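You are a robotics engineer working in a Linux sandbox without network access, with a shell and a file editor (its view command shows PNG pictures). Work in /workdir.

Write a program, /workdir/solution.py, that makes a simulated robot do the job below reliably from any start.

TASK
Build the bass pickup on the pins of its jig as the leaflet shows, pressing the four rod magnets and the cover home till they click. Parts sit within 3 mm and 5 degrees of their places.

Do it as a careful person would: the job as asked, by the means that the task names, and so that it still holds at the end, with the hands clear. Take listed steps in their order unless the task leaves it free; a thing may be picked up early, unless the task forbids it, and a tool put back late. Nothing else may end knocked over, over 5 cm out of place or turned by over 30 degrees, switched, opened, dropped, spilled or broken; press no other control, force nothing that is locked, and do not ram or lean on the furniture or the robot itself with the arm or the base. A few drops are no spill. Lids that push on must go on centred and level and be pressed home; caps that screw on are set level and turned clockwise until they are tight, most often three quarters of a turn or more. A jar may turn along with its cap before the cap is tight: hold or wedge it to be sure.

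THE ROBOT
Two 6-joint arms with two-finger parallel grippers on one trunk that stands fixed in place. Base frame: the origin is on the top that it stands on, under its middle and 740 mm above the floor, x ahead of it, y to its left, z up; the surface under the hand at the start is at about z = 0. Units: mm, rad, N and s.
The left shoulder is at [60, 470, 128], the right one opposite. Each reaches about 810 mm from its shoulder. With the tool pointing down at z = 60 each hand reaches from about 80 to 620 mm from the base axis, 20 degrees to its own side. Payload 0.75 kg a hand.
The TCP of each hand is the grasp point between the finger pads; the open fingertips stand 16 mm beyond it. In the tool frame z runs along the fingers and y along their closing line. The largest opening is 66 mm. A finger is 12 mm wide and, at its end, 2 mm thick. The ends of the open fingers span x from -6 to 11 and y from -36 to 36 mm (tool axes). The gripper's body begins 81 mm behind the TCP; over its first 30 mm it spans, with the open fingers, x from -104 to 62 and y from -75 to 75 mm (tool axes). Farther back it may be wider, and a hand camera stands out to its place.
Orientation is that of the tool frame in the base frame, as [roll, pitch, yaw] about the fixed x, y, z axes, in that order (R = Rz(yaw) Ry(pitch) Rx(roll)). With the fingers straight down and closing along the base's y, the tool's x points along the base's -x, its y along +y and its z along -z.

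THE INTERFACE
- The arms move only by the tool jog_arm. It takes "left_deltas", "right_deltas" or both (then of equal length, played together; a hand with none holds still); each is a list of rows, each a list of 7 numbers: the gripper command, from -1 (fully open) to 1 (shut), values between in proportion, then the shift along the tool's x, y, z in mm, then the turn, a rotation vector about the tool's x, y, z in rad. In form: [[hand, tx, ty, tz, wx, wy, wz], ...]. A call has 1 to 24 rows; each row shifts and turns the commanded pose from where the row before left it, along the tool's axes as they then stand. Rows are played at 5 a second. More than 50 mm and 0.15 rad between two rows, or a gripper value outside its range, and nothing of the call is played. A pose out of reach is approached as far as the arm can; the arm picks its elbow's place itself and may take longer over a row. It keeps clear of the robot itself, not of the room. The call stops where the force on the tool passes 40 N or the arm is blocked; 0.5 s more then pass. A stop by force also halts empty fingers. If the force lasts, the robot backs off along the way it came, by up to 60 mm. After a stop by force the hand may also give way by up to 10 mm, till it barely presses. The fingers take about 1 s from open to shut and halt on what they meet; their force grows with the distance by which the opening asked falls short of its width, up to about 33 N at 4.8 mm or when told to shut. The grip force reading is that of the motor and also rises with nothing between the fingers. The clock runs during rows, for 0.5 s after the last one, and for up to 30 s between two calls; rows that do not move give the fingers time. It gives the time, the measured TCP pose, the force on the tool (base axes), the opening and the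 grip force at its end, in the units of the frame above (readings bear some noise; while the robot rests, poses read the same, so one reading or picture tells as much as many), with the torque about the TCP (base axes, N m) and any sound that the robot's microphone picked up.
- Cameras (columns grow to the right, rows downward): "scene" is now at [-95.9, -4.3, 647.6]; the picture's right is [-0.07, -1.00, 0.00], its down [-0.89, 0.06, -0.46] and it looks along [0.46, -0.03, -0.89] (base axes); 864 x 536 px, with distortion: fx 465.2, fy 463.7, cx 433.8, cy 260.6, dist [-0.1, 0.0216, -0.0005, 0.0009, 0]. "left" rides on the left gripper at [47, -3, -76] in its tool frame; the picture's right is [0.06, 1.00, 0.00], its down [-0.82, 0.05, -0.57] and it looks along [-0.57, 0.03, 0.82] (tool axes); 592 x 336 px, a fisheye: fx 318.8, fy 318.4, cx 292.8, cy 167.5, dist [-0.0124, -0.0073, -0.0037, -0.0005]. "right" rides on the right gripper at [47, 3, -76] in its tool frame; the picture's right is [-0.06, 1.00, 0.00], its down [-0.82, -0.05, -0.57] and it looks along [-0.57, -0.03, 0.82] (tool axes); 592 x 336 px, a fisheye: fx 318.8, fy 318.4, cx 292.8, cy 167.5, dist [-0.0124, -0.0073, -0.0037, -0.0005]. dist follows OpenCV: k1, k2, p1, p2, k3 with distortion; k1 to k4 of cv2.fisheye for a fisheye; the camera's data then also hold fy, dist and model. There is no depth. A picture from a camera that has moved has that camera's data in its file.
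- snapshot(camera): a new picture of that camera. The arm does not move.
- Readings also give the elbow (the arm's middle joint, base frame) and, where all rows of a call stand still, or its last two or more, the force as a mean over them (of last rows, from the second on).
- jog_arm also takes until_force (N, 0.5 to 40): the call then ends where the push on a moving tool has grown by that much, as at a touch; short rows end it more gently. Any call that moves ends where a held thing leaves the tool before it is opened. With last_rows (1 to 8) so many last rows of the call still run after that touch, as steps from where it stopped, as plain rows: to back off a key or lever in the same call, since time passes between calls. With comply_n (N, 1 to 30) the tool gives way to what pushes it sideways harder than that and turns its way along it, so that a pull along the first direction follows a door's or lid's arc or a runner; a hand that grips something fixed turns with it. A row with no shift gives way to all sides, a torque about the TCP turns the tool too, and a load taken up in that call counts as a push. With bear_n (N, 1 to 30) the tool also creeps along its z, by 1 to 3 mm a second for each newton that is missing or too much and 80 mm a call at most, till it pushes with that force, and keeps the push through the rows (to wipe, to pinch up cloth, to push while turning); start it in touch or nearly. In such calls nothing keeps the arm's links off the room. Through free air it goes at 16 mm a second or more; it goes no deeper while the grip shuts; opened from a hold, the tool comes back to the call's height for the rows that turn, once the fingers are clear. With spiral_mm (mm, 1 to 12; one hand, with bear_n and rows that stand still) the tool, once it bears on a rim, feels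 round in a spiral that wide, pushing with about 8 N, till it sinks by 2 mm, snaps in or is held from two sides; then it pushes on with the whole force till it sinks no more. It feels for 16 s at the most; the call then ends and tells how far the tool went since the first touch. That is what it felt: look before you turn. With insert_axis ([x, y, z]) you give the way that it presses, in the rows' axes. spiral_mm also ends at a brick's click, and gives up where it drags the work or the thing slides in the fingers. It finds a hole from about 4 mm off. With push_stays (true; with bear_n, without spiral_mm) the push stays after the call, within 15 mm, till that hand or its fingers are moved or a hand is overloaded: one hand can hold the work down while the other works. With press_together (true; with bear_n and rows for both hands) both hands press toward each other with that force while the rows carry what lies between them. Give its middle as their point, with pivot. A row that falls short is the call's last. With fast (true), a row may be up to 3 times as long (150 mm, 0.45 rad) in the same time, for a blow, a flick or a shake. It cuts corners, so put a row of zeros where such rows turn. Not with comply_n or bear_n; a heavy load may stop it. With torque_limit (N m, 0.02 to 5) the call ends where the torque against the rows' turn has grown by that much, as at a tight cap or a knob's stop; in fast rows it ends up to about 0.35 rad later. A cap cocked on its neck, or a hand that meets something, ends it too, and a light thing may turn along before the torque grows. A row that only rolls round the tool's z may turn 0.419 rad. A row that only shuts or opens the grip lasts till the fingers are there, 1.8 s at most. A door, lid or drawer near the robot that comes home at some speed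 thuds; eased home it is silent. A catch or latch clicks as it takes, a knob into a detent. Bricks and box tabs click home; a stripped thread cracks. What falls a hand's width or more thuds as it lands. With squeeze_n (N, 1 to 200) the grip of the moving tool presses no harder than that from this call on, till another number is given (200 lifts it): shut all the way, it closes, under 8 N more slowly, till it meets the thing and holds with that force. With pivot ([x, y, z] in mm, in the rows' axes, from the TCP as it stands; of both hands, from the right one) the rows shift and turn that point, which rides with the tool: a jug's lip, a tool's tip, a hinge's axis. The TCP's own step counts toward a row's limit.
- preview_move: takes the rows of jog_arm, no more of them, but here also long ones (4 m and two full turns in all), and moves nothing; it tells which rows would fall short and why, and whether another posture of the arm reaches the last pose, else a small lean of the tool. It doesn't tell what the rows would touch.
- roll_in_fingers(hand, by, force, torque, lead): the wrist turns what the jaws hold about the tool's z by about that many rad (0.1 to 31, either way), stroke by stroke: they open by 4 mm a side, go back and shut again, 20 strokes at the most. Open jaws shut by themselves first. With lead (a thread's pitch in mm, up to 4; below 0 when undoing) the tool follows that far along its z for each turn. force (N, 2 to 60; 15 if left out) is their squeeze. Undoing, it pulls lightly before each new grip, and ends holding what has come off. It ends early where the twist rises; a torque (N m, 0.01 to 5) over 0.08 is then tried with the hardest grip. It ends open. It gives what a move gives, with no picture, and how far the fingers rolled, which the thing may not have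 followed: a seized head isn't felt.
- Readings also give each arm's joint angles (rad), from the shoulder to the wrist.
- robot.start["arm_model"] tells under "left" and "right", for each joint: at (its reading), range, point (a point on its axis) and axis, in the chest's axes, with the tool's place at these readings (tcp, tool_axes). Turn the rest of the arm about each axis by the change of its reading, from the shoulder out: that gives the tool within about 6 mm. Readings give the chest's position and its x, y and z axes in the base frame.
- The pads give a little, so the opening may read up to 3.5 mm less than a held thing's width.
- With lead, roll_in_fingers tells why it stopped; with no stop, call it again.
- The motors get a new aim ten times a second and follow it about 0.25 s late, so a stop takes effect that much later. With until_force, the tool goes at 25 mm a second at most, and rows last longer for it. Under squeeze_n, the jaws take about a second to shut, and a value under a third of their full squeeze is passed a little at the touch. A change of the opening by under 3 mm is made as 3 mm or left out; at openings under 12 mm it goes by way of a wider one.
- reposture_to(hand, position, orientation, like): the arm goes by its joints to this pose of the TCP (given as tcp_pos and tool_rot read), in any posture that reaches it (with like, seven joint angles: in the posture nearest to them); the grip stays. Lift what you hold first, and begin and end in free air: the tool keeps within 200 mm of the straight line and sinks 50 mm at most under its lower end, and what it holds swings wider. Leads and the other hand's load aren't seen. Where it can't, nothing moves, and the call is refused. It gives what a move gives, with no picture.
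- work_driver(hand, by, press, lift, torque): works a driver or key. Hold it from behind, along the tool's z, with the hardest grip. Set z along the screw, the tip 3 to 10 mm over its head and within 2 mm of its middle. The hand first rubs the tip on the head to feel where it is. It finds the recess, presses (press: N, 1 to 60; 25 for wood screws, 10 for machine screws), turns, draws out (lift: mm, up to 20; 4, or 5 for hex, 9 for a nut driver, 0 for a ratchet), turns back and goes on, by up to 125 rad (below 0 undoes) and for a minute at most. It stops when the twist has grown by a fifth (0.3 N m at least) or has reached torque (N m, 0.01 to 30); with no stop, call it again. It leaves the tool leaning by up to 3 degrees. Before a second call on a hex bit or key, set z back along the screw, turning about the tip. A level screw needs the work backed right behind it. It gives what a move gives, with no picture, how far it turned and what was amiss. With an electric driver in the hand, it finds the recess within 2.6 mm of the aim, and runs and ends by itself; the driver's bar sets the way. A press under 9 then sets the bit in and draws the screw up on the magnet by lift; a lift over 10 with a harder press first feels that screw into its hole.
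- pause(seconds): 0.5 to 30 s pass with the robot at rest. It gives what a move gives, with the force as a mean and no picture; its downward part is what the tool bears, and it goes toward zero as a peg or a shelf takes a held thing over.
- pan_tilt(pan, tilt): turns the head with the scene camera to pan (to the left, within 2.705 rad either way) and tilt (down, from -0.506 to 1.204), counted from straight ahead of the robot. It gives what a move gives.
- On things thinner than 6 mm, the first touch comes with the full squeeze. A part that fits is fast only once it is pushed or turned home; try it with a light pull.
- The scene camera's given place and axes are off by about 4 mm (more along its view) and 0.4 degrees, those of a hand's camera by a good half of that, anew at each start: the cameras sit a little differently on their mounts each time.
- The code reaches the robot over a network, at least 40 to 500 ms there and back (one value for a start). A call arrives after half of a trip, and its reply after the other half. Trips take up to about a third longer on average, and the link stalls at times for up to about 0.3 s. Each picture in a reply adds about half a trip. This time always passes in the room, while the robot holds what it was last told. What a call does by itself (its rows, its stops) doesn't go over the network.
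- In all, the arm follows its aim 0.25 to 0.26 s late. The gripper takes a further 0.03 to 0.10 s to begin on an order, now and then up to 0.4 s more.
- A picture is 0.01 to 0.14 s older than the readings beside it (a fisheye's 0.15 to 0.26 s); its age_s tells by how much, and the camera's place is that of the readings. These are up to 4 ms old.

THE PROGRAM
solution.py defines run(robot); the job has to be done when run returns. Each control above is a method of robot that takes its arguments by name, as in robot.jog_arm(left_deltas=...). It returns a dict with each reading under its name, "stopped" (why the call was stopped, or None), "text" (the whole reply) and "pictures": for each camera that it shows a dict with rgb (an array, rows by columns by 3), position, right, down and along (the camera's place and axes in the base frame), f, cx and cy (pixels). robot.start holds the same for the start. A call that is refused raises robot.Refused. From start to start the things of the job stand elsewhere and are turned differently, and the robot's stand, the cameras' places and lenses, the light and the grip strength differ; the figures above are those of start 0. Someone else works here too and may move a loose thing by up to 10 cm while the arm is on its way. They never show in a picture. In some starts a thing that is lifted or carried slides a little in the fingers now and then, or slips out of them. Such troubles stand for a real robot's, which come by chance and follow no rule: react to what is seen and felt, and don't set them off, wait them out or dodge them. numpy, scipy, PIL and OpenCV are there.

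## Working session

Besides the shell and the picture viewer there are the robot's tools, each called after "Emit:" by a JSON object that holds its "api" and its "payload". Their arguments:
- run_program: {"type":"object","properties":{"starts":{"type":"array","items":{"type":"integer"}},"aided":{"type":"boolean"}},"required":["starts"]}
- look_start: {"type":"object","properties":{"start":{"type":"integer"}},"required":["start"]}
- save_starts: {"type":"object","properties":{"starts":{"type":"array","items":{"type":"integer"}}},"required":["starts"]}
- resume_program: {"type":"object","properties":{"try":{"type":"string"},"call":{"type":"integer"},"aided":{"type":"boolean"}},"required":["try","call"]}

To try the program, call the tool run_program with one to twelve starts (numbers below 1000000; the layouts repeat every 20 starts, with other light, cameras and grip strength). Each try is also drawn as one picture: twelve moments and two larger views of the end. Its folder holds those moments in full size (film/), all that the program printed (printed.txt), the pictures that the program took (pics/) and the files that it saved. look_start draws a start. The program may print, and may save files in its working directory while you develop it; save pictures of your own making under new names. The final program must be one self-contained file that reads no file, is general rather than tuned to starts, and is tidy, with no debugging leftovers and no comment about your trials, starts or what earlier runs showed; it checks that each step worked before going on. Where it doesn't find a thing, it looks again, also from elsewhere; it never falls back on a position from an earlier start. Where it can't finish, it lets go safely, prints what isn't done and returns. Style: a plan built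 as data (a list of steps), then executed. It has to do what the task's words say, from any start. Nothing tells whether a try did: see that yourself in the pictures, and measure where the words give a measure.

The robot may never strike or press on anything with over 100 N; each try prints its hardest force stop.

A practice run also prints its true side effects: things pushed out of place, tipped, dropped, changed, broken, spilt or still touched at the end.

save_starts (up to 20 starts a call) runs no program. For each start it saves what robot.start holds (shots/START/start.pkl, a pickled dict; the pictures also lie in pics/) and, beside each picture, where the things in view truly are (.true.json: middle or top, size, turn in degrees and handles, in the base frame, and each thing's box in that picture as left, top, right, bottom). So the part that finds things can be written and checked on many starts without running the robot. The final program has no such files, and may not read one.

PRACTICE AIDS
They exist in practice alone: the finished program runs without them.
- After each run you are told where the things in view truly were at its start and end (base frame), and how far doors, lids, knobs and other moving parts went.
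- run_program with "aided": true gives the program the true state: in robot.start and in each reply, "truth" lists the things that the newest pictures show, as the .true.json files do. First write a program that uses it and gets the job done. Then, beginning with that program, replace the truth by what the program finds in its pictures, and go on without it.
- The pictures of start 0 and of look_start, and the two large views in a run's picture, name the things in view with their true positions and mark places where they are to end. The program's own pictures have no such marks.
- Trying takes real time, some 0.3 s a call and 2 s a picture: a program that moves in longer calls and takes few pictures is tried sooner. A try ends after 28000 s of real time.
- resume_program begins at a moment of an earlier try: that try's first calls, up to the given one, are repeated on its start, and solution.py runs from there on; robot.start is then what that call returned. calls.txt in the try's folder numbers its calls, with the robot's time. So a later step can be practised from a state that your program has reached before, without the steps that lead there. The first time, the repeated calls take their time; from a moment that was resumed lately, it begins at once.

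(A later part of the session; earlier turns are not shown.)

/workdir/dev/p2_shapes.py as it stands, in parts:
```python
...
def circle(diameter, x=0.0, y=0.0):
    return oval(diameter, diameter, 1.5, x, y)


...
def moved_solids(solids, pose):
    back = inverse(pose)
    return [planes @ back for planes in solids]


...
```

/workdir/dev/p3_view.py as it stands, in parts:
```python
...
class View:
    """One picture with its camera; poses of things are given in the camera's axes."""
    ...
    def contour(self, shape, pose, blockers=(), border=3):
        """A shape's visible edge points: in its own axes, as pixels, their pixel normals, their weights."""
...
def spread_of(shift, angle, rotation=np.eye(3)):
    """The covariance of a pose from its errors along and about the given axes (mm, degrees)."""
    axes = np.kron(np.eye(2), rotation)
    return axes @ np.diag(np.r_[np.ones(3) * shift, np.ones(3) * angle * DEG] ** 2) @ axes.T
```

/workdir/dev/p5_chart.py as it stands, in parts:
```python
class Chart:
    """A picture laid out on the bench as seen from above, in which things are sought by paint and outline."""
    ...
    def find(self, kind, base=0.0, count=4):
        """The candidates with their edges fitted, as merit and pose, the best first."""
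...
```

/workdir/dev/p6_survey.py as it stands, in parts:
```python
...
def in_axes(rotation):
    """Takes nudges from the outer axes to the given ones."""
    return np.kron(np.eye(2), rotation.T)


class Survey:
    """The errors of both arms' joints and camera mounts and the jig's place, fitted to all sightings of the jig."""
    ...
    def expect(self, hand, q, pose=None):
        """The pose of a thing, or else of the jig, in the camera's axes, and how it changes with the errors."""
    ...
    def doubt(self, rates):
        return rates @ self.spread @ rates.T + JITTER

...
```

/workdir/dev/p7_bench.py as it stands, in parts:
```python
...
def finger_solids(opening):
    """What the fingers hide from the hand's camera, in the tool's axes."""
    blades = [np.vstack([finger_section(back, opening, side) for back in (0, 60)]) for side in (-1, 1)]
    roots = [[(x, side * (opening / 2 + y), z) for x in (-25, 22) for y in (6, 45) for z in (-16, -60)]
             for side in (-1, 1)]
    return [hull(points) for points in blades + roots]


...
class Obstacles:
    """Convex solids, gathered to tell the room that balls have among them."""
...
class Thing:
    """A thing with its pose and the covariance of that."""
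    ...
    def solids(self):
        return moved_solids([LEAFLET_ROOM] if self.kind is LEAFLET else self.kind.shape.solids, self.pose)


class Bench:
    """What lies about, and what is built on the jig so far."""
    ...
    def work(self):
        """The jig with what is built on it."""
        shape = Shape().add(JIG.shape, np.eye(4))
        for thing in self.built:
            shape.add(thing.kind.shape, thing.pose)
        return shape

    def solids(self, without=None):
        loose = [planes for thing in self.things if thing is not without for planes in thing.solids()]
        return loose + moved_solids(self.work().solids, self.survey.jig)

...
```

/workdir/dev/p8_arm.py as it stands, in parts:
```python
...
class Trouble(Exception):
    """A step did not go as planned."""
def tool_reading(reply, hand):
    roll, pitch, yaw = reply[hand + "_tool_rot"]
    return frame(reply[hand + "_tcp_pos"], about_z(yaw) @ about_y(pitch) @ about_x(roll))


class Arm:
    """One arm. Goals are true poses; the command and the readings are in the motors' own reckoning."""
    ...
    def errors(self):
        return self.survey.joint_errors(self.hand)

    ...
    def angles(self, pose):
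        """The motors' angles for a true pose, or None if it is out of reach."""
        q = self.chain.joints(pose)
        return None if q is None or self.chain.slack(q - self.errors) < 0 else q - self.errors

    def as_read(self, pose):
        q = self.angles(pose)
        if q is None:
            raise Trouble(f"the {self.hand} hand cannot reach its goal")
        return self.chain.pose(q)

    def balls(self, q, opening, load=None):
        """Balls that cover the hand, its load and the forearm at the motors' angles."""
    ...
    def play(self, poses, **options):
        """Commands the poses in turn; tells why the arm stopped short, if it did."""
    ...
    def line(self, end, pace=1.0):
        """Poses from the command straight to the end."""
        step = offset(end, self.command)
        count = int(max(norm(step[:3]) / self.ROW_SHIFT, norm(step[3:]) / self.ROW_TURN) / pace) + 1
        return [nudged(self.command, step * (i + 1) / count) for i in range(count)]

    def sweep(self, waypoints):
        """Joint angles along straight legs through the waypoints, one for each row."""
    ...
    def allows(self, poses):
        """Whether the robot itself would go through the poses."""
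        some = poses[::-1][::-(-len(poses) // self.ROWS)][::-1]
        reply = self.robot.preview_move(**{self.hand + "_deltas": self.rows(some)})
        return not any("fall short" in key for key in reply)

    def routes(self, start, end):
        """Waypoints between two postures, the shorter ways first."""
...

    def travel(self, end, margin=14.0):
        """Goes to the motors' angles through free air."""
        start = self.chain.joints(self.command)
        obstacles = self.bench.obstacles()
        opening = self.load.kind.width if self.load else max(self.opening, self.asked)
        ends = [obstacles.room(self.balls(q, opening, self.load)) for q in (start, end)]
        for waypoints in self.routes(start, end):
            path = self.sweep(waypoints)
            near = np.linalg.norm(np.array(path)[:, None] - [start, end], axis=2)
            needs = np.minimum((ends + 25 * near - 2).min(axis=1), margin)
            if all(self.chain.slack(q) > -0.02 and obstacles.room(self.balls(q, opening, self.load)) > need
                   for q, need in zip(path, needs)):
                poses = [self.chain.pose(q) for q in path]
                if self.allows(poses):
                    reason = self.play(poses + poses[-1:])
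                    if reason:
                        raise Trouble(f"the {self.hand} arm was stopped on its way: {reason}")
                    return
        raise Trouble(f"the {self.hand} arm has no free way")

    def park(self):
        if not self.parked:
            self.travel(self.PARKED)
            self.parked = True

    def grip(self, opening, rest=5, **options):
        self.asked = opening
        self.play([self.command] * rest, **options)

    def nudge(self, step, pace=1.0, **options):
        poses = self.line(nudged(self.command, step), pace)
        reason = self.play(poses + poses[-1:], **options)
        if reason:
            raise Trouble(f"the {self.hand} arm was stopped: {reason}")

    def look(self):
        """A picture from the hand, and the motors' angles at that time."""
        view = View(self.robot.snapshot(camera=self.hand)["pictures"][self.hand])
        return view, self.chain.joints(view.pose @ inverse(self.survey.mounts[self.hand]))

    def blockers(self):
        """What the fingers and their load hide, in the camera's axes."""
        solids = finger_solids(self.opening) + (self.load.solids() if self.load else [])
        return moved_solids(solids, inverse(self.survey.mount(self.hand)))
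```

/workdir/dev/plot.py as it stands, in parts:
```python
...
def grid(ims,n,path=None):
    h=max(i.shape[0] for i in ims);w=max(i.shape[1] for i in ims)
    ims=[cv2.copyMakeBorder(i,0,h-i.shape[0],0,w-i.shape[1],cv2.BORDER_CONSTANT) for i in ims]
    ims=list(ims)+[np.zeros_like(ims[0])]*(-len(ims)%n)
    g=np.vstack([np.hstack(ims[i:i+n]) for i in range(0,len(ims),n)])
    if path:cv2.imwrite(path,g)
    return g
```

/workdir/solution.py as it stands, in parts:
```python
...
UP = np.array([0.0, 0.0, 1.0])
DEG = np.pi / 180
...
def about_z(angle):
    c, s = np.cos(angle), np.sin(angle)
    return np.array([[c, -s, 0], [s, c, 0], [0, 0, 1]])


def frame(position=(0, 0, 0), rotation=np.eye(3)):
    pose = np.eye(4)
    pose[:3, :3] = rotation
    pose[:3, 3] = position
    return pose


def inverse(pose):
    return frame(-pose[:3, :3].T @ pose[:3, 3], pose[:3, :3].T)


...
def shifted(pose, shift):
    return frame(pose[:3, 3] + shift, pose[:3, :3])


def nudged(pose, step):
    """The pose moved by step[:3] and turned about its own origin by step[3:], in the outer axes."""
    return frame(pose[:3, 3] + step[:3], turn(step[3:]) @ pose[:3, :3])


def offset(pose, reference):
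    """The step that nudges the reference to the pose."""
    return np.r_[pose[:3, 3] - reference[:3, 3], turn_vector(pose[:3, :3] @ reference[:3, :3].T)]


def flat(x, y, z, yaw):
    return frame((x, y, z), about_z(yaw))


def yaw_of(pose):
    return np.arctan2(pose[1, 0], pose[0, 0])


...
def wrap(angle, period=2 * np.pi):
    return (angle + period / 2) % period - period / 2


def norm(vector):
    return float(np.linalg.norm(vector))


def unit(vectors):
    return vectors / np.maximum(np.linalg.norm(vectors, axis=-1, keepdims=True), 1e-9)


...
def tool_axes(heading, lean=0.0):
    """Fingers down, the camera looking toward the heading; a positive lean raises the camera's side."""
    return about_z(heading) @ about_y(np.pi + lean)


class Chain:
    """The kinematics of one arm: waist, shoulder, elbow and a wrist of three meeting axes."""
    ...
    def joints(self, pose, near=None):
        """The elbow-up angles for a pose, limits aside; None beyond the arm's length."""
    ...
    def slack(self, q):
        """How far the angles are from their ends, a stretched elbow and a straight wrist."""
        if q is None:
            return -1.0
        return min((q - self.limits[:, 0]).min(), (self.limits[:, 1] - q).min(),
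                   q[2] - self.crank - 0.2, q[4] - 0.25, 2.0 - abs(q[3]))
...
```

```bash
cd /workdir/dev; python3 - <<'EOF'
s=open('p8_arm.py').read()
old=s[s.index('    def travel(self, end'):s.index('    def park(self)')]
new='''    def way_to(self, end, onward=(), margin=14.0):
        """Poses through free air to the motors' angles, from which the onward poses are allowed; or None."""
        start = self.chain.joints(self.command)
        obstacles = self.bench.obstacles()
        opening = self.load.kind.width if self.load else max(self.opening, self.asked)
        ends = [obstacles.room(self.balls(q, opening, self.load)) for q in (start, end)]
        refusals = 0
        for waypoints in self.routes(start, end):
            path = self.sweep(waypoints)
            near = np.linalg.norm(np.array(path)[:, None] - [start, end], axis=2)
            needs = np.minimum((ends + 25 * near - 2).min(axis=1), margin)
            if refusals < 4 and all(self.chain.slack(q) > -0.05
                                    and obstacles.room(self.balls(q, opening, self.load)) > need
                                    for q, need in zip(path, needs)):
                poses = [self.chain.pose(q) for q in path]
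                if self.allows(poses + list(onward)):
                    return poses
                refusals += 1
        return None

    def follow(self, poses):
        reason = self.play(poses + poses[-1:]) if poses else "there is no free way"
        if reason:
            raise Trouble(f"the {self.hand} arm did not arrive: {reason}")

    def travel(self, pose):
        self.follow(self.way_to(self.chain.joints(self.as_read(pose))))

'''
s=s.replace(old,new).replace("self.travel(self.PARKED)","self.follow(self.way_to(self.PARKED))")
old=s[s.index('    def nudge(self'):s.index('    def look(self)')]
new='''    def nudge(self, step, pace=1.0):
        self.follow(self.line(nudged(self.command, step), pace))

    def steer(self, goal, way=-UP, shift=0.7, angle=0.6, depth=0.8, rounds=12):
        """Closes in on the goal along the way, mending what the soft joints leave; tells whether it got there."""
        goal = self.as_read(goal)
        before, gain = np.zeros(3), 1.0
        for _ in range(rounds):
            error = offset(goal, self.read)
            along = error[:3] @ way
            aside = error[:3] - along * way
            turned = norm(error[3:]) < angle * DEG
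            if turned and norm(aside) < shift and -3 * depth < along < depth:
                return True
            gain = min(gain + 0.7, 2.5) if norm(aside) < 1.5 and aside @ before > 0.6 * before @ before else 1.0
            advance = max(0.65 * along, min(along, 1.5)) if along > 0 else min(along + 2 * depth, 0)
            self.nudge(np.r_[gain * aside + advance * way, np.zeros(3) if turned else error[3:]])
            before = aside
        return False

'''
s=s.replace(old,new)
open('p8_arm.py','w').write(s)
EOF
cat > p9_eyes.py <<'EOF'


# ---------------------------------------------------------------- looking

class Eyes:
    """Keeps the bench's record in step with what the cameras show."""

    BOUNDS = [(0, 680), (-520, 520)]

    def __init__(self, robot, bench):
        self.robot, self.bench, self.survey = robot, bench, bench.survey
        self.scene_shift = np.zeros(3)

    def scene_chart(self, pan=0.0, tilt=1.05):
        self.robot.pan_tilt(pan=pan, tilt=tilt)
        self.robot.pause(seconds=0.5)
        view = View(self.robot.snapshot(camera="scene")["pictures"]["scene"])
        return Chart(view, shifted(view.pose, self.scene_shift), self.BOUNDS)

    def sight_jig(self, arm, view, q):
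        prior, rates = self.survey.expect(arm.hand, q)
        spread = self.survey.doubt(rates)
        fit = view.locate(self.bench.work(), prior, spread, arm.blockers())
        if fit.match > 0.5:
            self.survey.add(arm.hand, q, fit, prior, spread)
        return fit

    def sight(self, arm, thing, view, q):
        """Mends a loose thing's pose by a picture from the hand; tells whether the thing is there."""
        camera = self.survey.camera(arm.hand, q)
        axes = in_axes(camera[:3, :3])
        spread = axes @ (thing.spread + JITTER) @ axes.T
        others = moved_solids(self.bench.solids(thing), inverse(camera))
        fit = view.locate(thing.kind.shape, inverse(camera) @ thing.pose, spread, arm.blockers() + others)
        if fit.match < 0.5:
            return False
        thing.pose = camera @ fit.pose
        thing.spread = axes.T @ np.linalg.inv(np.linalg.inv(spread) + fit.information) @ axes + JITTER
        return True

    def sight_load(self, arm, view):
        """Mends the pose of what the hand holds; tells whether it was seen."""
        load, mount = arm.load, self.survey.mount(arm.hand)
        axes = in_axes(mount[:3, :3])
        spread = axes @ load.spread @ axes.T
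        fingers = moved_solids(finger_solids(max(arm.opening, load.kind.width) + 2), inverse(mount))
        fit = view.locate(load.kind.shape, inverse(mount) @ load.pose, spread, fingers)
        if fit.match < 0.5:
            return False
        load.pose = mount @ fit.pose
        return True
EOF
cat > p10_grasp.py <<'EOF'


# ---------------------------------------------------------------- grasps

def heading_of(thing):
    axis = thing.pose[:3, 2 if thing.kind is MAGNET else 0]
    return np.arctan2(axis[1], axis[0])


class Grasp:
    """A way to take a thing across its width: the tool's heading and lean, and how far from the middle."""

    def __init__(self, arm, heading, lean, along):
        self.arm, self.heading, self.lean, self.along = arm, heading, lean, along

    def tool(self, thing):
        heading = self.heading + wrap(heading_of(thing) - self.heading, np.pi)
        rotation = tool_axes(heading, self.lean)
        corners = np.array([[x, 0, FINGERTIP] for x in TIP_CORNERS]) @ rotation.T
        share = 0.5 + 0.5 * np.clip(self.lean / (25 * DEG), -1, 1)
        tip = share * corners[0] + (1 - share) * corners[1]
        place = thing.pose[:3, 3] + self.along * about_z(heading)[:, 0] - tip
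        foot = thing.pose[2, 3] - thing.kind.lying[2, 3]
        place[2] = max(foot + thing.kind.bite, min(foot, 0.0)) - corners[:, 2].min()
        return frame(place, rotation)


def backed_off(tool, distance):
    return shifted(tool, distance * unit(0.4 * UP - tool[:3, 2]))


def upright_hold(kind, hold):
    """A held thing's pose in the tool's axes, turned so that its top is up and its x toward the heading."""
    top = hold[:3, 2] * np.sign(hold[:3, 2] @ [0.7, 0, -0.7])
    ahead = unit(np.cross([0, 1, 0], top)) if kind is MAGNET else hold[:3, 0] * -np.sign(hold[0, 0])
    return frame(hold[:3, 3], np.array([ahead, np.cross(top, ahead), top]).T)


def strain(arm, poses, opening, obstacles):
    """What it costs the arm to take the poses; infinite where it cannot."""
    cost = 0.0
    for pose in poses:
        q = arm.angles(pose)
        if q is None or arm.chain.slack(q) < 0.08:
            return np.inf
        room = obstacles.room(arm.balls(q, opening))
        if room < 0:
            return np.inf
        cost = max(cost, 0.08 / arm.chain.slack(q) + max(0, 1 - room / 2) + (max(0, q[2] - 2.4) + abs(q[3]) / 4))
    return cost
EOF
cat > devtail.py <<'EOF'


import pickle, time as _time, os
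np.set_printoptions(precision=2, suppress=True, linewidth=200)
LOG = []
TAG = ['']
class Recorder:
    def __init__(s, robot): s._r = robot; s.start = robot.start; s.Refused = robot.Refused; s.n = 0; s.truth = None
    def __getattr__(s, name):
        def call(**kw):
            r = getattr(s._r, name)(**kw); s.n += 1
            if r.get('truth'): s.truth = r['truth']
            LOG.append(dict(n=s.n, name=name, tag=TAG[0], kw=kw, r={k: v for k, v in r.items() if k != 'pictures'}, pics=r.get('pictures') if KEEP else None))
            heard = [v for k, v in r.items() if 'sound' in k or 'hear' in k or 'micro' in k]
            if heard or r.get('stopped'): print('   #%d' % s.n, name, 'stopped', r.get('stopped'), heard)
            return r
        return call
KEEP = True
_locate = View.locate
_count = [0]
def locate(s, shape, prior, spread, blockers=(), tries=3):
    fit = _locate(s, shape, prior, spread, blockers, tries)
    if s.fisheye:
        if not hasattr(s, 'im'):
            _count[0] += 1; s.k = 0; s.file = 'o%03d_%s.jpg' % (_count[0], TAG[0].replace(' ', '_'))
            s.im = cv2.resize(s.rgb[:, 96:496, ::-1].astype(np.uint8), None, fx=2, fy=2, interpolation=cv2.INTER_CUBIC)
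        c = [(0, 255, 0), (255, 0, 255), (0, 255, 255), (255, 255, 0)][s.k % 4]
        for p in s.contour(shape, fit.pose, blockers)[1]:
            cv2.circle(s.im, tuple(int(x) for x in ((p - [96, 0] + 0.5) * 2 - 0.5) * 16), 12, c, -1, cv2.LINE_AA, 4)
        cv2.putText(s.im, '%s m%.2f s%.0f' % (s.file[:4], fit.match, fit.support), (4, 18 + 20 * s.k), 0, 0.6, c, 2, cv2.LINE_AA); s.k += 1
        os.makedirs('o', exist_ok=True); cv2.imwrite('o/' + s.file, s.im, [1, 92])
    return fit
View.locate = locate
def dg(step): return step * [1, 1, 1, 1 / DEG, 1 / DEG, 1 / DEG]
_run = run
def run(robot):
    robot = Recorder(robot)
    try: _run(robot)
    finally: pickle.dump(dict(start=robot.start, log=LOG), open('log.pkl', 'wb'))
EOF
cat > e_common.py <<'EOF'


def setup(robot, hands=HANDS):
    st = robot.start
    chains = {h: Chain(st['arm_model'][h], np.array(st['chest position'])) for h in HANDS}
    mounts = {h: inverse(tool_reading(st, h)) @ View(st['pictures'][h]).pose for h in HANDS}
    survey = Survey(chains, mounts); survey.first_jig = flat(300, 0, 0, np.pi / 2)
    bench = Bench(survey); eyes = Eyes(robot, bench)
    arms = {h: Arm(robot, h, bench) for h in HANDS}
    for a in arms.values(): a.park()
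    chart = eyes.scene_chart()
    survey.first_jig = chart.find(JIG)[0][1]
    survey.first_jig = flat(*survey.first_jig[:2, 3], 0, yaw_of(survey.first_jig))
    for k, b in ((LEAFLET, 0), (BOARD, 0), (RACK, 0), (LONG_PLATE, 16), (SHORT_PLATE, 16), (COIL, 0), (COVER, 0)):
        bench.things.append(Thing(k, chart.find(k, b)[0][1]))
    for sc, p in chart.find(MAGNET, 0, 4): bench.things.append(Thing(MAGNET, p))
    TAG[0] = 'cal'
    for h in hands:
        arm = arms[h]; obstacles = bench.obstacles()
        for n in range(4):
            best = None
            for heading in np.arange(0, 360, 30) * DEG:
                for lean in np.array([-35, -15, 0, 20, 42]) * DEG:
                    R = tool_axes(heading, lean)
                    for d in (70, 90, 110):
                        pose = frame(survey.jig[:3, 3] + 25 * UP - R @ [-15 + d * 0.4 * min(lean, 0) * -0.0, 0, 16 + d], R)
                        q = arm.angles(pose)
                        if q is not None and arm.chain.slack(q) > 0.1 and obstacles.room(arm.balls(q, 66)) > (24 if n else 32):
                            gain = np.linalg.slogdet(survey.doubt(survey.expect(h, q)[1]))[1] if n else -abs(lean)
                            gain -= 0.15 * np.abs(q - arm.chain.joints(arm.command)).max()
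                            if best is None or gain > best[0]: best = (gain, pose, heading, lean, d)
                            break
            arm.travel(best[1]); arm.play([arm.command])
            fit = eyes.sight_jig(arm, *arm.look())
            print(h, 'cal %.0f %.0f %d match %.2f' % (best[2] / DEG, best[3] / DEG, best[4], fit.match))
        print(survey.errors[12 * HANDS.index(h):][:12] * np.r_[np.ones(6) / DEG, 1, 1, 1, np.ones(3) / DEG], survey.jig[:3, 3])
        arm.park()
    return survey, bench, eyes, arms

def fetch(robot, bench, eyes, arms, thing, seat, leans, alongs, directions=(0, np.pi)):
    kind = thing.kind; obstacles = bench.obstacles(thing); opts = []; opening = kind.width + 14
    for arm in arms:
        for heading in heading_of(thing) + np.array([0, np.pi]):
            for lean in np.array(leans) * DEG:
                for along in alongs:
                    g = Grasp(arm, heading, lean, along); pick = g.tool(thing)
                    c = strain(arm, [pick, backed_off(pick, 45)], opening, obstacles)
                    if c < np.inf:
                        hold = upright_hold(kind, inverse(pick) @ thing.pose)
                        for d in directions:
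                            place = bench.survey.jig @ seat @ flat(0, 0, 0, d) @ inverse(hold)
                            c2 = strain(arm, [shifted(place, 8 * UP), shifted(place, 45 * UP)], kind.width + 6, Obstacles(bench.obstacles(thing) and [p for t in bench.things if t is not thing for p in t.solids()] + bench.robot_solids))
                            if c2 < np.inf: opts.append((c + c2 + abs(lean - leans[0] * DEG) + abs(along - alongs[0]) / 30, g, d))
    if not opts: print('no plan', kind.name); return None
    cost, g, d = min(opts, key=lambda o: o[0]); arm = g.arm
    print(kind.name, arm.hand, 'heading %.0f lean %.0f along %.0f dir %.0f cost %.2f' % (g.heading / DEG, g.lean / DEG, g.along, d / DEG, cost))
    TAG[0] = 'pick'
    arm.asked = 66
    arm.travel(backed_off(g.tool(thing), 50))
    ok = eyes.sight(arm, thing, *arm.look()); print(' sight', ok, thing.pose[:3, 3])
    arm.asked = opening
    way = unit(g.tool(thing)[:3, 3] - backed_off(g.tool(thing), 1)[:3, 3])
    n0 = robot.n; r = arm.steer(backed_off(g.tool(thing), 20), way, 2, 1.5, 2)
    ok = eyes.sight(arm, thing, *arm.look()); print(' sight', r, robot.n - n0, ok, thing.pose[:3, 3])
    n0 = robot.n; r = arm.steer(g.tool(thing), way, 0.8, 0.8, 0.5)
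    print(' at grasp', r, robot.n - n0, dg(offset(g.tool(thing), arm.pose)), arm.force)
    arm.look()
    arm.grip(0, 8, squeeze_n=SQUEEZE)
    print(' opening', arm.opening, arm.reply[arm.hand + '_grip_force'])
    bench.things.remove(thing)
    arm.load = Thing(kind, inverse(arm.pose) @ thing.pose, spread_of(1.5, 3)); arm.load.pose[1, 3] = 0
    h0 = arm.load.pose
    arm.nudge(np.r_[0, 0, 25, 0, 0, 0], 0.4); arm.nudge(np.r_[0, 0, 35, 0, 0, 0])
    TAG[0] = 'held'
    ok = eyes.sight_load(arm, arm.look()[0]); print(' load', ok, arm.load.pose[:3, 3], dg(offset(arm.load.pose, h0)), arm.opening)
    return arm, d
SQUEEZE = 20

def place_goal(bench, arm, seat, d, lift):
    return shifted(bench.survey.jig @ seat @ flat(0, 0, 0, d) @ inverse(upright_hold(arm.load.kind, arm.load.pose)), lift * UP)

def relook(eyes, arm, seat, d):
    view, q = arm.look(); h0 = arm.load.pose
    ok = eyes.sight_load(arm, view); fit = eyes.sight_jig(arm, view, q)
    rel = inverse(seat @ flat(0, 0, 0, d)) @ inverse(fit.pose) @ inverse(eyes.survey.mount(arm.hand)) @ upright_hold(arm.load.kind, arm.load.pose)
    rel2 = inverse(seat @ flat(0, 0, 0, d)) @ inverse(eyes.survey.jig) @ arm.pose @ upright_hold(arm.load.kind, arm.load.pose)
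    print('  look', ok, 'jig %.2f/%.0f' % (fit.match, fit.support), 'rel', dg(offset(rel, np.eye(4))), 'kin', dg(offset(rel2, np.eye(4))), 'slid', dg(offset(arm.load.pose, h0))[[0, 2, 4]])
    return rel
EOF
cat > e_plate.py <<'EOF'
def run(robot):
    survey, bench, eyes, arms = setup(robot, ['left'])
    seat = flat(0, 0, BAR_TOP, 0)
    arm, d = fetch(robot, bench, eyes, [arms['left']], bench.all(LONG_PLATE)[0], seat, [0, 10, -10, 20, -20, 30, -30], [0])
    TAG[0] = 'seat'
    arm.travel(place_goal(bench, arm, seat, d, 40)); relook(eyes, arm, seat, d)
    n0 = robot.n; r = arm.steer(place_goal(bench, arm, seat, d, 18), shift=1, angle=0.4, depth=2); print(r, robot.n - n0); relook(eyes, arm, seat, d)
    n0 = robot.n; r = arm.steer(place_goal(bench, arm, seat, d, 10), shift=0.3, angle=0.35, rounds=20); print(r, robot.n - n0); relook(eyes, arm, seat, d)
    for i in range(16):
        e = offset(arm.as_read(place_goal(bench, arm, seat, d, 0)), arm.read)
        arm.nudge(np.r_[e[:2] * (e[2] < -7), -1.2, 0, 0, 0])
        print(i, dg(offset(arm.pose, place_goal(bench, arm, seat, d, 0))), arm.force)
        if i % 4 == 3: relook(eyes, arm, seat, d)
    arm.grip(44, 6); arm.load = None; arm.nudge(np.r_[0, 0, 60, 0, 0, 0])
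    TAG[0] = 'check'
    t = Thing(LONG_PLATE, survey.jig @ seat, spread_of(2, 2)); view, q = arm.look(); eyes.sight_jig(arm, view, q)
    print(eyes.sight(arm, t, view, q), dg(offset(inverse(survey.jig) @ t.pose, seat)))
    print(arm.reply['text'])
    print(robot.preview_move(left_deltas=[[0, 0, 0, 1, 0, 0, 0]])['text'])
    print(robot.reposture_to(hand='left', position=arm.reply['left_tcp_pos'], orientation=arm.reply['left_tool_rot'])['text'][:200])
EOF
cat > mk.sh <<'EOF'
#!/bin/bash
cd /workdir/dev; cat $(ls p[0-9]*_*.py | sort -V | grep -v "${SKIP:-NONE}") "$@" devtail.py > ../solution.py; python3 -m py_compile ../solution.py
EOF
chmod +x mk.sh; ./mk.sh e_common.py e_plate.py
cat > mont.py <<'EOF'
import sys,glob,cv2,numpy as np
from plot import grid
# mont.py rundir first last [cols] [scale] [crop rows]
fs=sorted(glob.glob(sorted(glob.glob('/workdir/runs/'+sys.argv[1]))[-1]+'/o/*.jpg'))
sel=[]
for p in sys.argv[2].split(','):
    a=p.split('-');sel+=list(range(int(a[0]),int(a[-1])+1))
cols=int(sys.argv[3]) if len(sys.argv)>3 else 3;sc=float(sys.argv[4]) if len(sys.argv)>4 else 0.65;rows=int(sys.argv[5]) if len(sys.argv)>5 else 672
grid([cv2.resize(cv2.imread(f)[:rows],None,fx=sc,fy=sc,interpolation=cv2.INTER_AREA) for f in fs if int(f.split('/')[-1][1:4]) in sel],cols,'/workdir/v/a.png')
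EOF
```

```text
(no output)
```

Emit:
{"api": "run_program", "payload": {"starts": [118], "aided": true}}

```text
start 118: the program crashed; ended at 33 s after 23 calls; force stops 0; side effects: none; picture: runs/014_start118/film.png
truly, at the start (base frame, mm): long bobbin plate middle [231.0, 178.0, 17.0], turned -77.0 degrees; copper coil middle [392.0, -301.0, 6.0], turned 19.0 degrees; short bobbin plate middle [309.0, 195.0, 17.0], turned -77.0 degrees; rod magnet middle [167.0, -288.0, 5.0], turned 17.0 degrees; rod magnet middle [379.0, -204.0, 5.0], turned 147.0 degrees; rod magnet middle [442.0, -249.0, 5.0], turned -87.0 degrees; rod magnet middle [210.0, -76.0, 5.0], turned 118.0 degrees; oval pickup cover middle [254.0, -360.0, 8.0], turned -4.0 degrees; ribbed parts board middle [270.0, 186.0, 8.0], turned -77.0 degrees; magnet rack middle [250.0, -240.0, 7.0], turned -90.0 degrees; leaflet middle [592.0, -9.0, 133.0], turned -89.0 degrees
truly, at the end (base frame, mm): long bobbin plate middle [231.0, 178.0, 17.0], turned -77.0 degrees; copper coil middle [392.0, -301.0, 6.0], turned 19.0 degrees; short bobbin plate middle [309.0, 195.0, 17.0], turned -77.0 degrees; rod magnet middle [167.0, -288.0, 5.0], turned 17.0 degrees; rod magnet middle [379.0, -204.0, 5.0], turned 147.0 degrees; rod magnet middle [442.0, -249.0, 5.0], turned -87.0 degrees; rod magnet middle [210.0, -76.0, 5.0], turned 118.0 degrees; oval pickup cover middle [254.0, -360.0, 8.0], turned -4.0 degrees; leaflet middle [592.0, -9.0, 133.0], turned -89.0 degrees; ribbed parts board middle [270.0, 186.0, 8.0], turned -77.0 degrees; magnet rack middle [250.0, -240.0, 7.0], turned -90.0 degrees
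left cal 300 0 70 match 0.92
left cal 150 42 70 match 0.92
left cal 210 -35 70 match 0.76
Traceback (most recent call last):
  File "solution.py", line 1146, in run
    try: _run(robot)
         ~~~~^^^^^^^
  File "solution.py", line 1090, in run
    survey, bench, eyes, arms = setup(robot, ['left'])
                                ~~~~~^^^^^^^^^^^^^^^^^
  File "solution.py", line 1033, in setup
    arm.travel(best[1]); arm.play([arm.command])
    ~~~~~~~~~~^^^^^^^^^
  File "solution.py", line 860, in travel
    self.follow(self.way_to(self.chain.joints(self.as_read(pose))))
    ~~~~~~~~~~~^^^^^^^^^^^^^^^^^^^^^^^^^^^^^^^^^^^^^^^^^^^^^^^^^^^^
  File "solution.py", line 857, in follow
    raise Trouble(f"the {self.hand} arm did not arrive: {reason}")
<run_path>.Trouble: the left arm did not arrive: there is no free way
```

```bash
cd /workdir/dev; ls -la; wc -l p*.py e_*.py devtail.py; cat mk.sh; cat p1_geom.py p2_shapes.py
```

```text
total 540
drwxr-xr-x 2 agent agent   4096 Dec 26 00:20 .
drwxr-xr-x 9 agent agent   4096 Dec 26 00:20 ..
-rw-r--r-- 1 agent agent    604 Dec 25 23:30 an1.py
-rw-r--r-- 1 agent agent   1094 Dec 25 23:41 an2.py
-rw-r--r-- 1 agent agent    466 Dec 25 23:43 an3.py
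-rw-r--r-- 1 agent agent   1024 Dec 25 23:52 an4.py
-rw-r--r-- 1 agent agent    708 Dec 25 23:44 an5.py
-rw-r--r-- 1 agent agent    450 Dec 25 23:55 armerr.py
-rw-r--r-- 1 agent agent   1263 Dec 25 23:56 armerr2.py
-rw-r--r-- 1 agent agent   1216 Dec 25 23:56 armerr3.py
-rw-r--r-- 1 agent agent   1982 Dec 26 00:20 devtail.py
-rw-r--r-- 1 agent agent   1014 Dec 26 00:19 dv.py
-rw-r--r-- 1 agent agent   5628 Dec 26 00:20 e_common.py
-rw-r--r-- 1 agent agent    684 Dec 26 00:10 e_ctl.py
-rw-r--r-- 1 agent agent   1466 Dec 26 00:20 e_plate.py
-rw-r--r-- 1 agent agent    307 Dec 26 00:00 e_scene.py
-rw-r--r-- 1 agent agent   1944 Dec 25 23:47 e_views.py
-rw-r--r-- 1 agent agent   2326 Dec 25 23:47 exp2.py
-rw-r--r-- 1 agent agent   1704 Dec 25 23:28 exp_common.py
-rw-r--r-- 1 agent agent   2251 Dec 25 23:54 fing.py
-rw-r--r-- 1 agent agent 336784 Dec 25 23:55 fits.pkl
-rw-r--r-- 1 agent agent   4219 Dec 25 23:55 geo.py
-rw-r--r-- 1 agent agent   1395 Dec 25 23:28 kin0.py
-rwxr-xr-x 1 agent agent    159 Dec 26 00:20 mk.sh
-rw-r--r-- 1 agent agent    603 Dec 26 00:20 mont.py
-rw-r--r-- 1 agent agent   2059 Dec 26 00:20 p10_grasp.py
-rw-r--r-- 1 agent agent   5748 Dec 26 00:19 p1_geom.py
-rw-r--r-- 1 agent agent   5271 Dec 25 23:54 p2_shapes.py
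-rw-r--r-- 1 agent agent   8301 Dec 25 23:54 p3_view.py
-rw-r--r-- 1 agent agent   3077 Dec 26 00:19 p4_parts.py
-rw-r--r-- 1 agent agent   3435 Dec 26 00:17 p5_chart.py
-rw-r--r-- 1 agent agent   2979 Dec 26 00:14 p6_survey.py
-rw-r--r-- 1 agent agent   3806 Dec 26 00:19 p7_bench.py
-rw-r--r-- 1 agent agent   8505 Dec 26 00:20 p8_arm.py
-rw-r--r-- 1 agent agent   2207 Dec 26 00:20 p9_eyes.py
-rw-r--r-- 1 agent agent   1537 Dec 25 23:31 plot.py
-rw-r--r-- 1 agent agent    529 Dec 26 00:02 scn.py
-rw-r--r-- 1 agent agent   1126 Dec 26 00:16 t1.py
-rw-r--r-- 1 agent agent   1129 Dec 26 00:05 t2.py
-rw-r--r-- 1 agent agent   1021 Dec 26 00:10 t3.py
-rw-r--r-- 1 agent agent   1191 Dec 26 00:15 t4.py
-rw-r--r-- 1 agent agent   1458 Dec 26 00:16 t5.py
-rw-r--r-- 1 agent agent   1722 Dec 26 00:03 t_col.py
-rw-r--r-- 1 agent agent   1006 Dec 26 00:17 t_find.py
-rw-r--r-- 1 agent agent   2304 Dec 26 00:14 t_sur.py
   50 p10_grasp.py
  166 p1_geom.py
  116 p2_shapes.py
  144 p3_view.py
   62 p4_parts.py
   60 p5_chart.py
   70 p6_survey.py
   95 p7_bench.py
  186 p8_arm.py
   51 p9_eyes.py
   28 plot.py
   88 e_common.py
   13 e_ctl.py
   20 e_plate.py
    5 e_scene.py
   30 e_views.py
   39 devtail.py
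 1223 total
#!/bin/bash
cd /workdir/dev; cat $(ls p[0-9]*_*.py | sort -V | grep -v "${SKIP:-NONE}") "$@" devtail.py > ../solution.py; python3 -m py_compile ../solution.py
from functools import lru_cache

import cv2
import numpy as np
from scipy import ndimage
from scipy.spatial import ConvexHull

UP = np.array([0.0, 0.0, 1.0])
DEG = np.pi / 180


# ---------------------------------------------------------------- geometry

def turn(vector):
    return cv2.Rodrigues(np.asarray(vector, float).reshape(3, 1))[0]


def turn_vector(rotation):
    skew = np.array([rotation[2, 1] - rotation[1, 2], rotation[0, 2] - rotation[2, 0],
                     rotation[1, 0] - rotation[0, 1]]) / 2
    if np.trace(rotation) > 2.99:
        return skew * (1 + skew @ skew / 6)
    return cv2.Rodrigues(np.ascontiguousarray(rotation))[0].ravel()


def about_x(angle):
    c, s = np.cos(angle), np.sin(angle)
    return np.array([[1, 0, 0], [0, c, -s], [0, s, c]])


def about_y(angle):
    c, s = np.cos(angle), np.sin(angle)
    return np.array([[c, 0, s], [0, 1, 0], [-s, 0, c]])


def about_z(angle):
    c, s = np.cos(angle), np.sin(angle)
    return np.array([[c, -s, 0], [s, c, 0], [0, 0, 1]])


def frame(position=(0, 0, 0), rotation=np.eye(3)):
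    pose = np.eye(4)
    pose[:3, :3] = rotation
    pose[:3, 3] = position
    return pose


def inverse(pose):
    return frame(-pose[:3, :3].T @ pose[:3, 3], pose[:3, :3].T)


def apply(pose, points):
    return np.asarray(points, float) @ pose[:3, :3].T + pose[:3, 3]


def shifted(pose, shift):
    return frame(pose[:3, 3] + shift, pose[:3, :3])


def nudged(pose, step):
    """The pose moved by step[:3] and turned about its own origin by step[3:], in the outer axes."""
    return frame(pose[:3, 3] + step[:3], turn(step[3:]) @ pose[:3, :3])


def offset(pose, reference):
    """The step that nudges the reference to the pose."""
    return np.r_[pose[:3, 3] - reference[:3, 3], turn_vector(pose[:3, :3] @ reference[:3, :3].T)]


def flat(x, y, z, yaw):
    return frame((x, y, z), about_z(yaw))


def yaw_of(pose):
    return np.arctan2(pose[1, 0], pose[0, 0])


def tilt_of(pose):
    return np.arccos(np.clip(pose[2, 2], -1, 1))


def wrap(angle, period=2 * np.pi):
    return (angle + period / 2) % period - period / 2


def norm(vector):
    return float(np.linalg.norm(vector))


def unit(vectors):
    return vectors / np.maximum(np.linalg.norm(vectors, axis=-1, keepdims=True), 1e-9)


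def cross_matrix(v):
    return np.array([[0, -v[2], v[1]], [v[2], 0, -v[0]], [-v[1], v[0], 0]])


def tool_axes(heading, lean=0.0):
    """Fingers down, the camera looking toward the heading; a positive lean raises the camera's side."""
    return about_z(heading) @ about_y(np.pi + lean)


class Chain:
    """The kinematics of one arm: waist, shoulder, elbow and a wrist of three meeting axes."""

    JOINTS = [0, 1, 3, 4, 5, 6]

    def __init__(self, model, chest):
        at = np.array(model["at"])[self.JOINTS]
        points = np.array(model["point"])[self.JOINTS] + chest
        self.limits = np.array(model["range"])[self.JOINTS]
        self.side = np.sign(model["axis"][0][2])
        self.shoulder = points[1]
        self.upper = norm(points[2] - points[1])
        self.fore = norm(points[4] - points[2])
        self.hand = norm(np.array(model["tcp"]) + chest - points[4])
        azimuth = self.side * at[0]
        outward = np.array([np.cos(azimuth), np.sin(azimuth), 0])
        self.crank = np.arctan2((points[2] - points[1]) @ outward, points[2, 2] - points[1, 2]) - at[1]

    def links(self, q):
        """The tool's pose, and each joint's axis and a point on it."""
        waist = about_z(self.side * q[0])
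        fore = waist @ about_y(q[1] + q[2])
        rolled = fore @ about_z(self.side * q[3])
        tool = rolled @ about_y(q[4]) @ about_z(self.side * q[5])
        bend = q[1] + self.crank
        elbow = self.shoulder + waist @ [self.upper * np.sin(bend), 0, self.upper * np.cos(bend)]
        wrist = elbow + self.fore * fore[:, 2]
        axes = np.array([self.side * UP, waist[:, 1], waist[:, 1], self.side * fore[:, 2], rolled[:, 1],
                         self.side * tool[:, 2]])
        points = np.array([self.shoulder, self.shoulder, elbow, wrist, wrist, wrist])
        return frame(wrist + self.hand * tool[:, 2], tool), axes, points

    def pose(self, q):
        return self.links(q)[0]

    def jacobian(self, q, point):
        _, axes, points = self.links(q)
        return np.hstack([np.cross(axes, point - points), axes]).T

    def joints(self, pose, near=None):
        """The elbow-up angles for a pose, limits aside; None beyond the arm's length."""
        reach = pose[:3, 3] - self.hand * pose[:3, 2] - self.shoulder
        azimuth = np.arctan2(reach[1], reach[0])
        cosine = (reach @ reach - self.upper ** 2 - self.fore ** 2) / (2 * self.upper * self.fore)
        if abs(cosine) >= 1:
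            return None
        bend = np.arccos(cosine)
        upper = (np.arctan2(np.hypot(*reach[:2]), reach[2])
                 - np.arctan2(self.fore * np.sin(bend), self.upper + self.fore * cosine))
        wrist = (about_z(azimuth) @ about_y(upper + bend)).T @ pose[:3, :3]
        q = np.array([self.side * azimuth, upper - self.crank, bend + self.crank,
                      self.side * np.arctan2(wrist[1, 2], wrist[0, 2]),
                      np.arctan2(np.hypot(wrist[0, 2], wrist[1, 2]), wrist[2, 2]),
                      self.side * np.arctan2(wrist[2, 1], -wrist[2, 0])])
        if near is not None:
            q[5] = near[5] + wrap(q[5] - near[5])
        return q

    def slack(self, q):
        """How far the angles are from their ends, a stretched elbow and a straight wrist."""
        if q is None:
            return -1.0
        return min((q - self.limits[:, 0]).min(), (self.limits[:, 1] - q).min(),
                   q[2] - self.crank - 0.2, q[4] - 0.25, 2.0 - abs(q[3]))


# ---------------------------------------------------------------- shapes

def oval(length, width, spacing=2.0, x=0.0, y=0.0):
    """Points and outward normals round an oval with half-circle ends."""
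    radius, half = width / 2, (length - width) / 2
    count = max(6, int(np.pi * radius / spacing))
    angles = (np.arange(count) + 0.5) / count * np.pi - np.pi / 2
    normals = np.c_[np.cos(angles), np.sin(angles)]
    points = normals * radius + [half, 0]
    count = int(2 * half / spacing)
    if count:
        along = half - (np.arange(count) + 0.5) / count * 2 * half
        points = np.r_[points, np.c_[along, np.full(count, radius)]]
        normals = np.r_[normals, np.tile([0.0, 1.0], (count, 1))]
    return np.r_[points, -points] + [x, y], np.r_[normals, -normals]


def circle(diameter, x=0.0, y=0.0):
    return oval(diameter, diameter, 1.5, x, y)


def oblong(length, width, spacing=2.5):
    rows = []
    for size, other, normal in ((length, width, (0.0, 1.0)), (width, length, (1.0, 0.0))):
        count = int(size / spacing)
        along = ((np.arange(count) + 0.5) / count - 0.5) * size
        rows.append(np.c_[np.outer(along, normal[::-1]) + np.multiply(normal, other / 2),
                          np.tile(normal, (count, 1))])
    rows = np.vstack(rows)
    return np.r_[rows[:, :2], -rows[:, :2]], np.r_[rows[:, 2:], -rows[:, 2:]]


class Shape:
    """A thing as the cameras see it: edges between faces, upright rods, and convex solids that hide."""

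    def __init__(self):
        self.edges = np.zeros((0, 14))
        self.rods = []
        self.solids = []

    def rim(self, outline, z, facing=1, hole=False, weight=1.0, wall=0.0):
        """The edge of a face that looks up or down; wall is the height of the wall beside it."""
        points, normals = outline
        count = len(points)
        sides = np.c_[-normals if hole else normals, np.zeros(count)]
        rows = np.c_[points, np.full(count, z), np.cross(UP, sides), np.tile(facing * UP, (count, 1)), sides,
                     np.full(count, weight), np.full(count, wall)]
        self.edges = np.r_[self.edges, rows]
        return self

    def solid(self, outline, bottom, top):
        points, normals = outline
        keep = np.unique(np.round(normals * 4), axis=0, return_index=True)[1]
        planes = np.c_[normals[keep], np.zeros(len(keep)), -(points[keep] * normals[keep]).sum(axis=1)]
        self.solids.append(np.r_[planes, [[0, 0, 1, -top], [0, 0, -1, bottom]]])
        return self

    def block(self, outline, bottom, top, foot_weight=0.3):
        self.rim(outline, top, wall=top - bottom).solid(outline, bottom, top)
        return self.rim(outline, bottom, -1, weight=foot_weight) if foot_weight else self

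    def rod(self, diameter, x, y, bottom, top, weight=1.0):
        self.rods.append((np.array([x, y, bottom]), np.array([x, y, top]), diameter / 2, weight))
        return self

    def add(self, other, pose):
        rotation = pose[:3, :3]
        edges = other.edges.copy()
        edges[:, :12] = (edges[:, :12].reshape(-1, 4, 3) @ rotation.T).reshape(-1, 12)
        edges[:, :3] += pose[:3, 3]
        self.edges = np.r_[self.edges, edges]
        self.rods += [(apply(pose, a), apply(pose, b), radius, weight) for a, b, radius, weight in other.rods]
        self.solids += moved_solids(other.solids, pose)
        return self

    def outline(self, eye, others=()):
        """The edge points seen from the eye, their tangents and their weights."""
        edges = self.edges
        sight = unit(eye - edges[:, :3])
        face, side = (sight * edges[:, 6:9]).sum(axis=1), (sight * edges[:, 9:12]).sum(axis=1)
        thin_wall = (side > 0) & (face > 0) & (np.abs(side * edges[:, 13] - 1.2) < 0.9)
        rows = [np.c_[edges[:, :6], edges[:, 12] * np.where(thin_wall, 0.3, 1)][(face > 0.05) | (side > 0.08)]]
        for bottom, top, radius, weight in self.rods:
            axis = unit(top - bottom)
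            aside = unit(np.cross(axis, eye - bottom)) * radius
            count = max(2, int(norm(np.cross(top - bottom, unit(eye - bottom))) / 1.2))
            middle = bottom + np.outer((np.arange(count) + 0.5) / count, top - bottom)
            rows.append(np.c_[np.r_[middle + aside, middle - aside], np.tile(np.r_[axis, weight], (2 * count, 1))])
        rows = np.vstack(rows)
        rows = rows[~hidden(rows[:, :3], eye, self.solids, -0.6) & ~hidden(rows[:, :3], eye, others, 0.8)]
        return rows[:, :3], rows[:, 3:6], rows[:, 6]


def moved_solids(solids, pose):
    back = inverse(pose)
    return [planes @ back for planes in solids]


def hull(points):
    return np.unique(np.round(ConvexHull(points).equations, 6), axis=0)


def hidden(points, eye, solids, growth):
    """Which points lie behind any of the convex solids, each grown by so many mm."""
    result = np.zeros(len(points), bool)
    for planes in solids:
        start = points @ planes[:, :3].T + planes[:, 3] - growth
        rate = (eye - points) @ planes[:, :3].T
        rate[np.abs(rate) < 1e-9] = 1e-9
        crossing = -start / rate
        enter = np.where(rate < 0, crossing, 0).max(axis=1, initial=0)
        leave = np.where(rate > 0, crossing, 1).min(axis=1, initial=1)
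        result |= enter < leave
    return result
```

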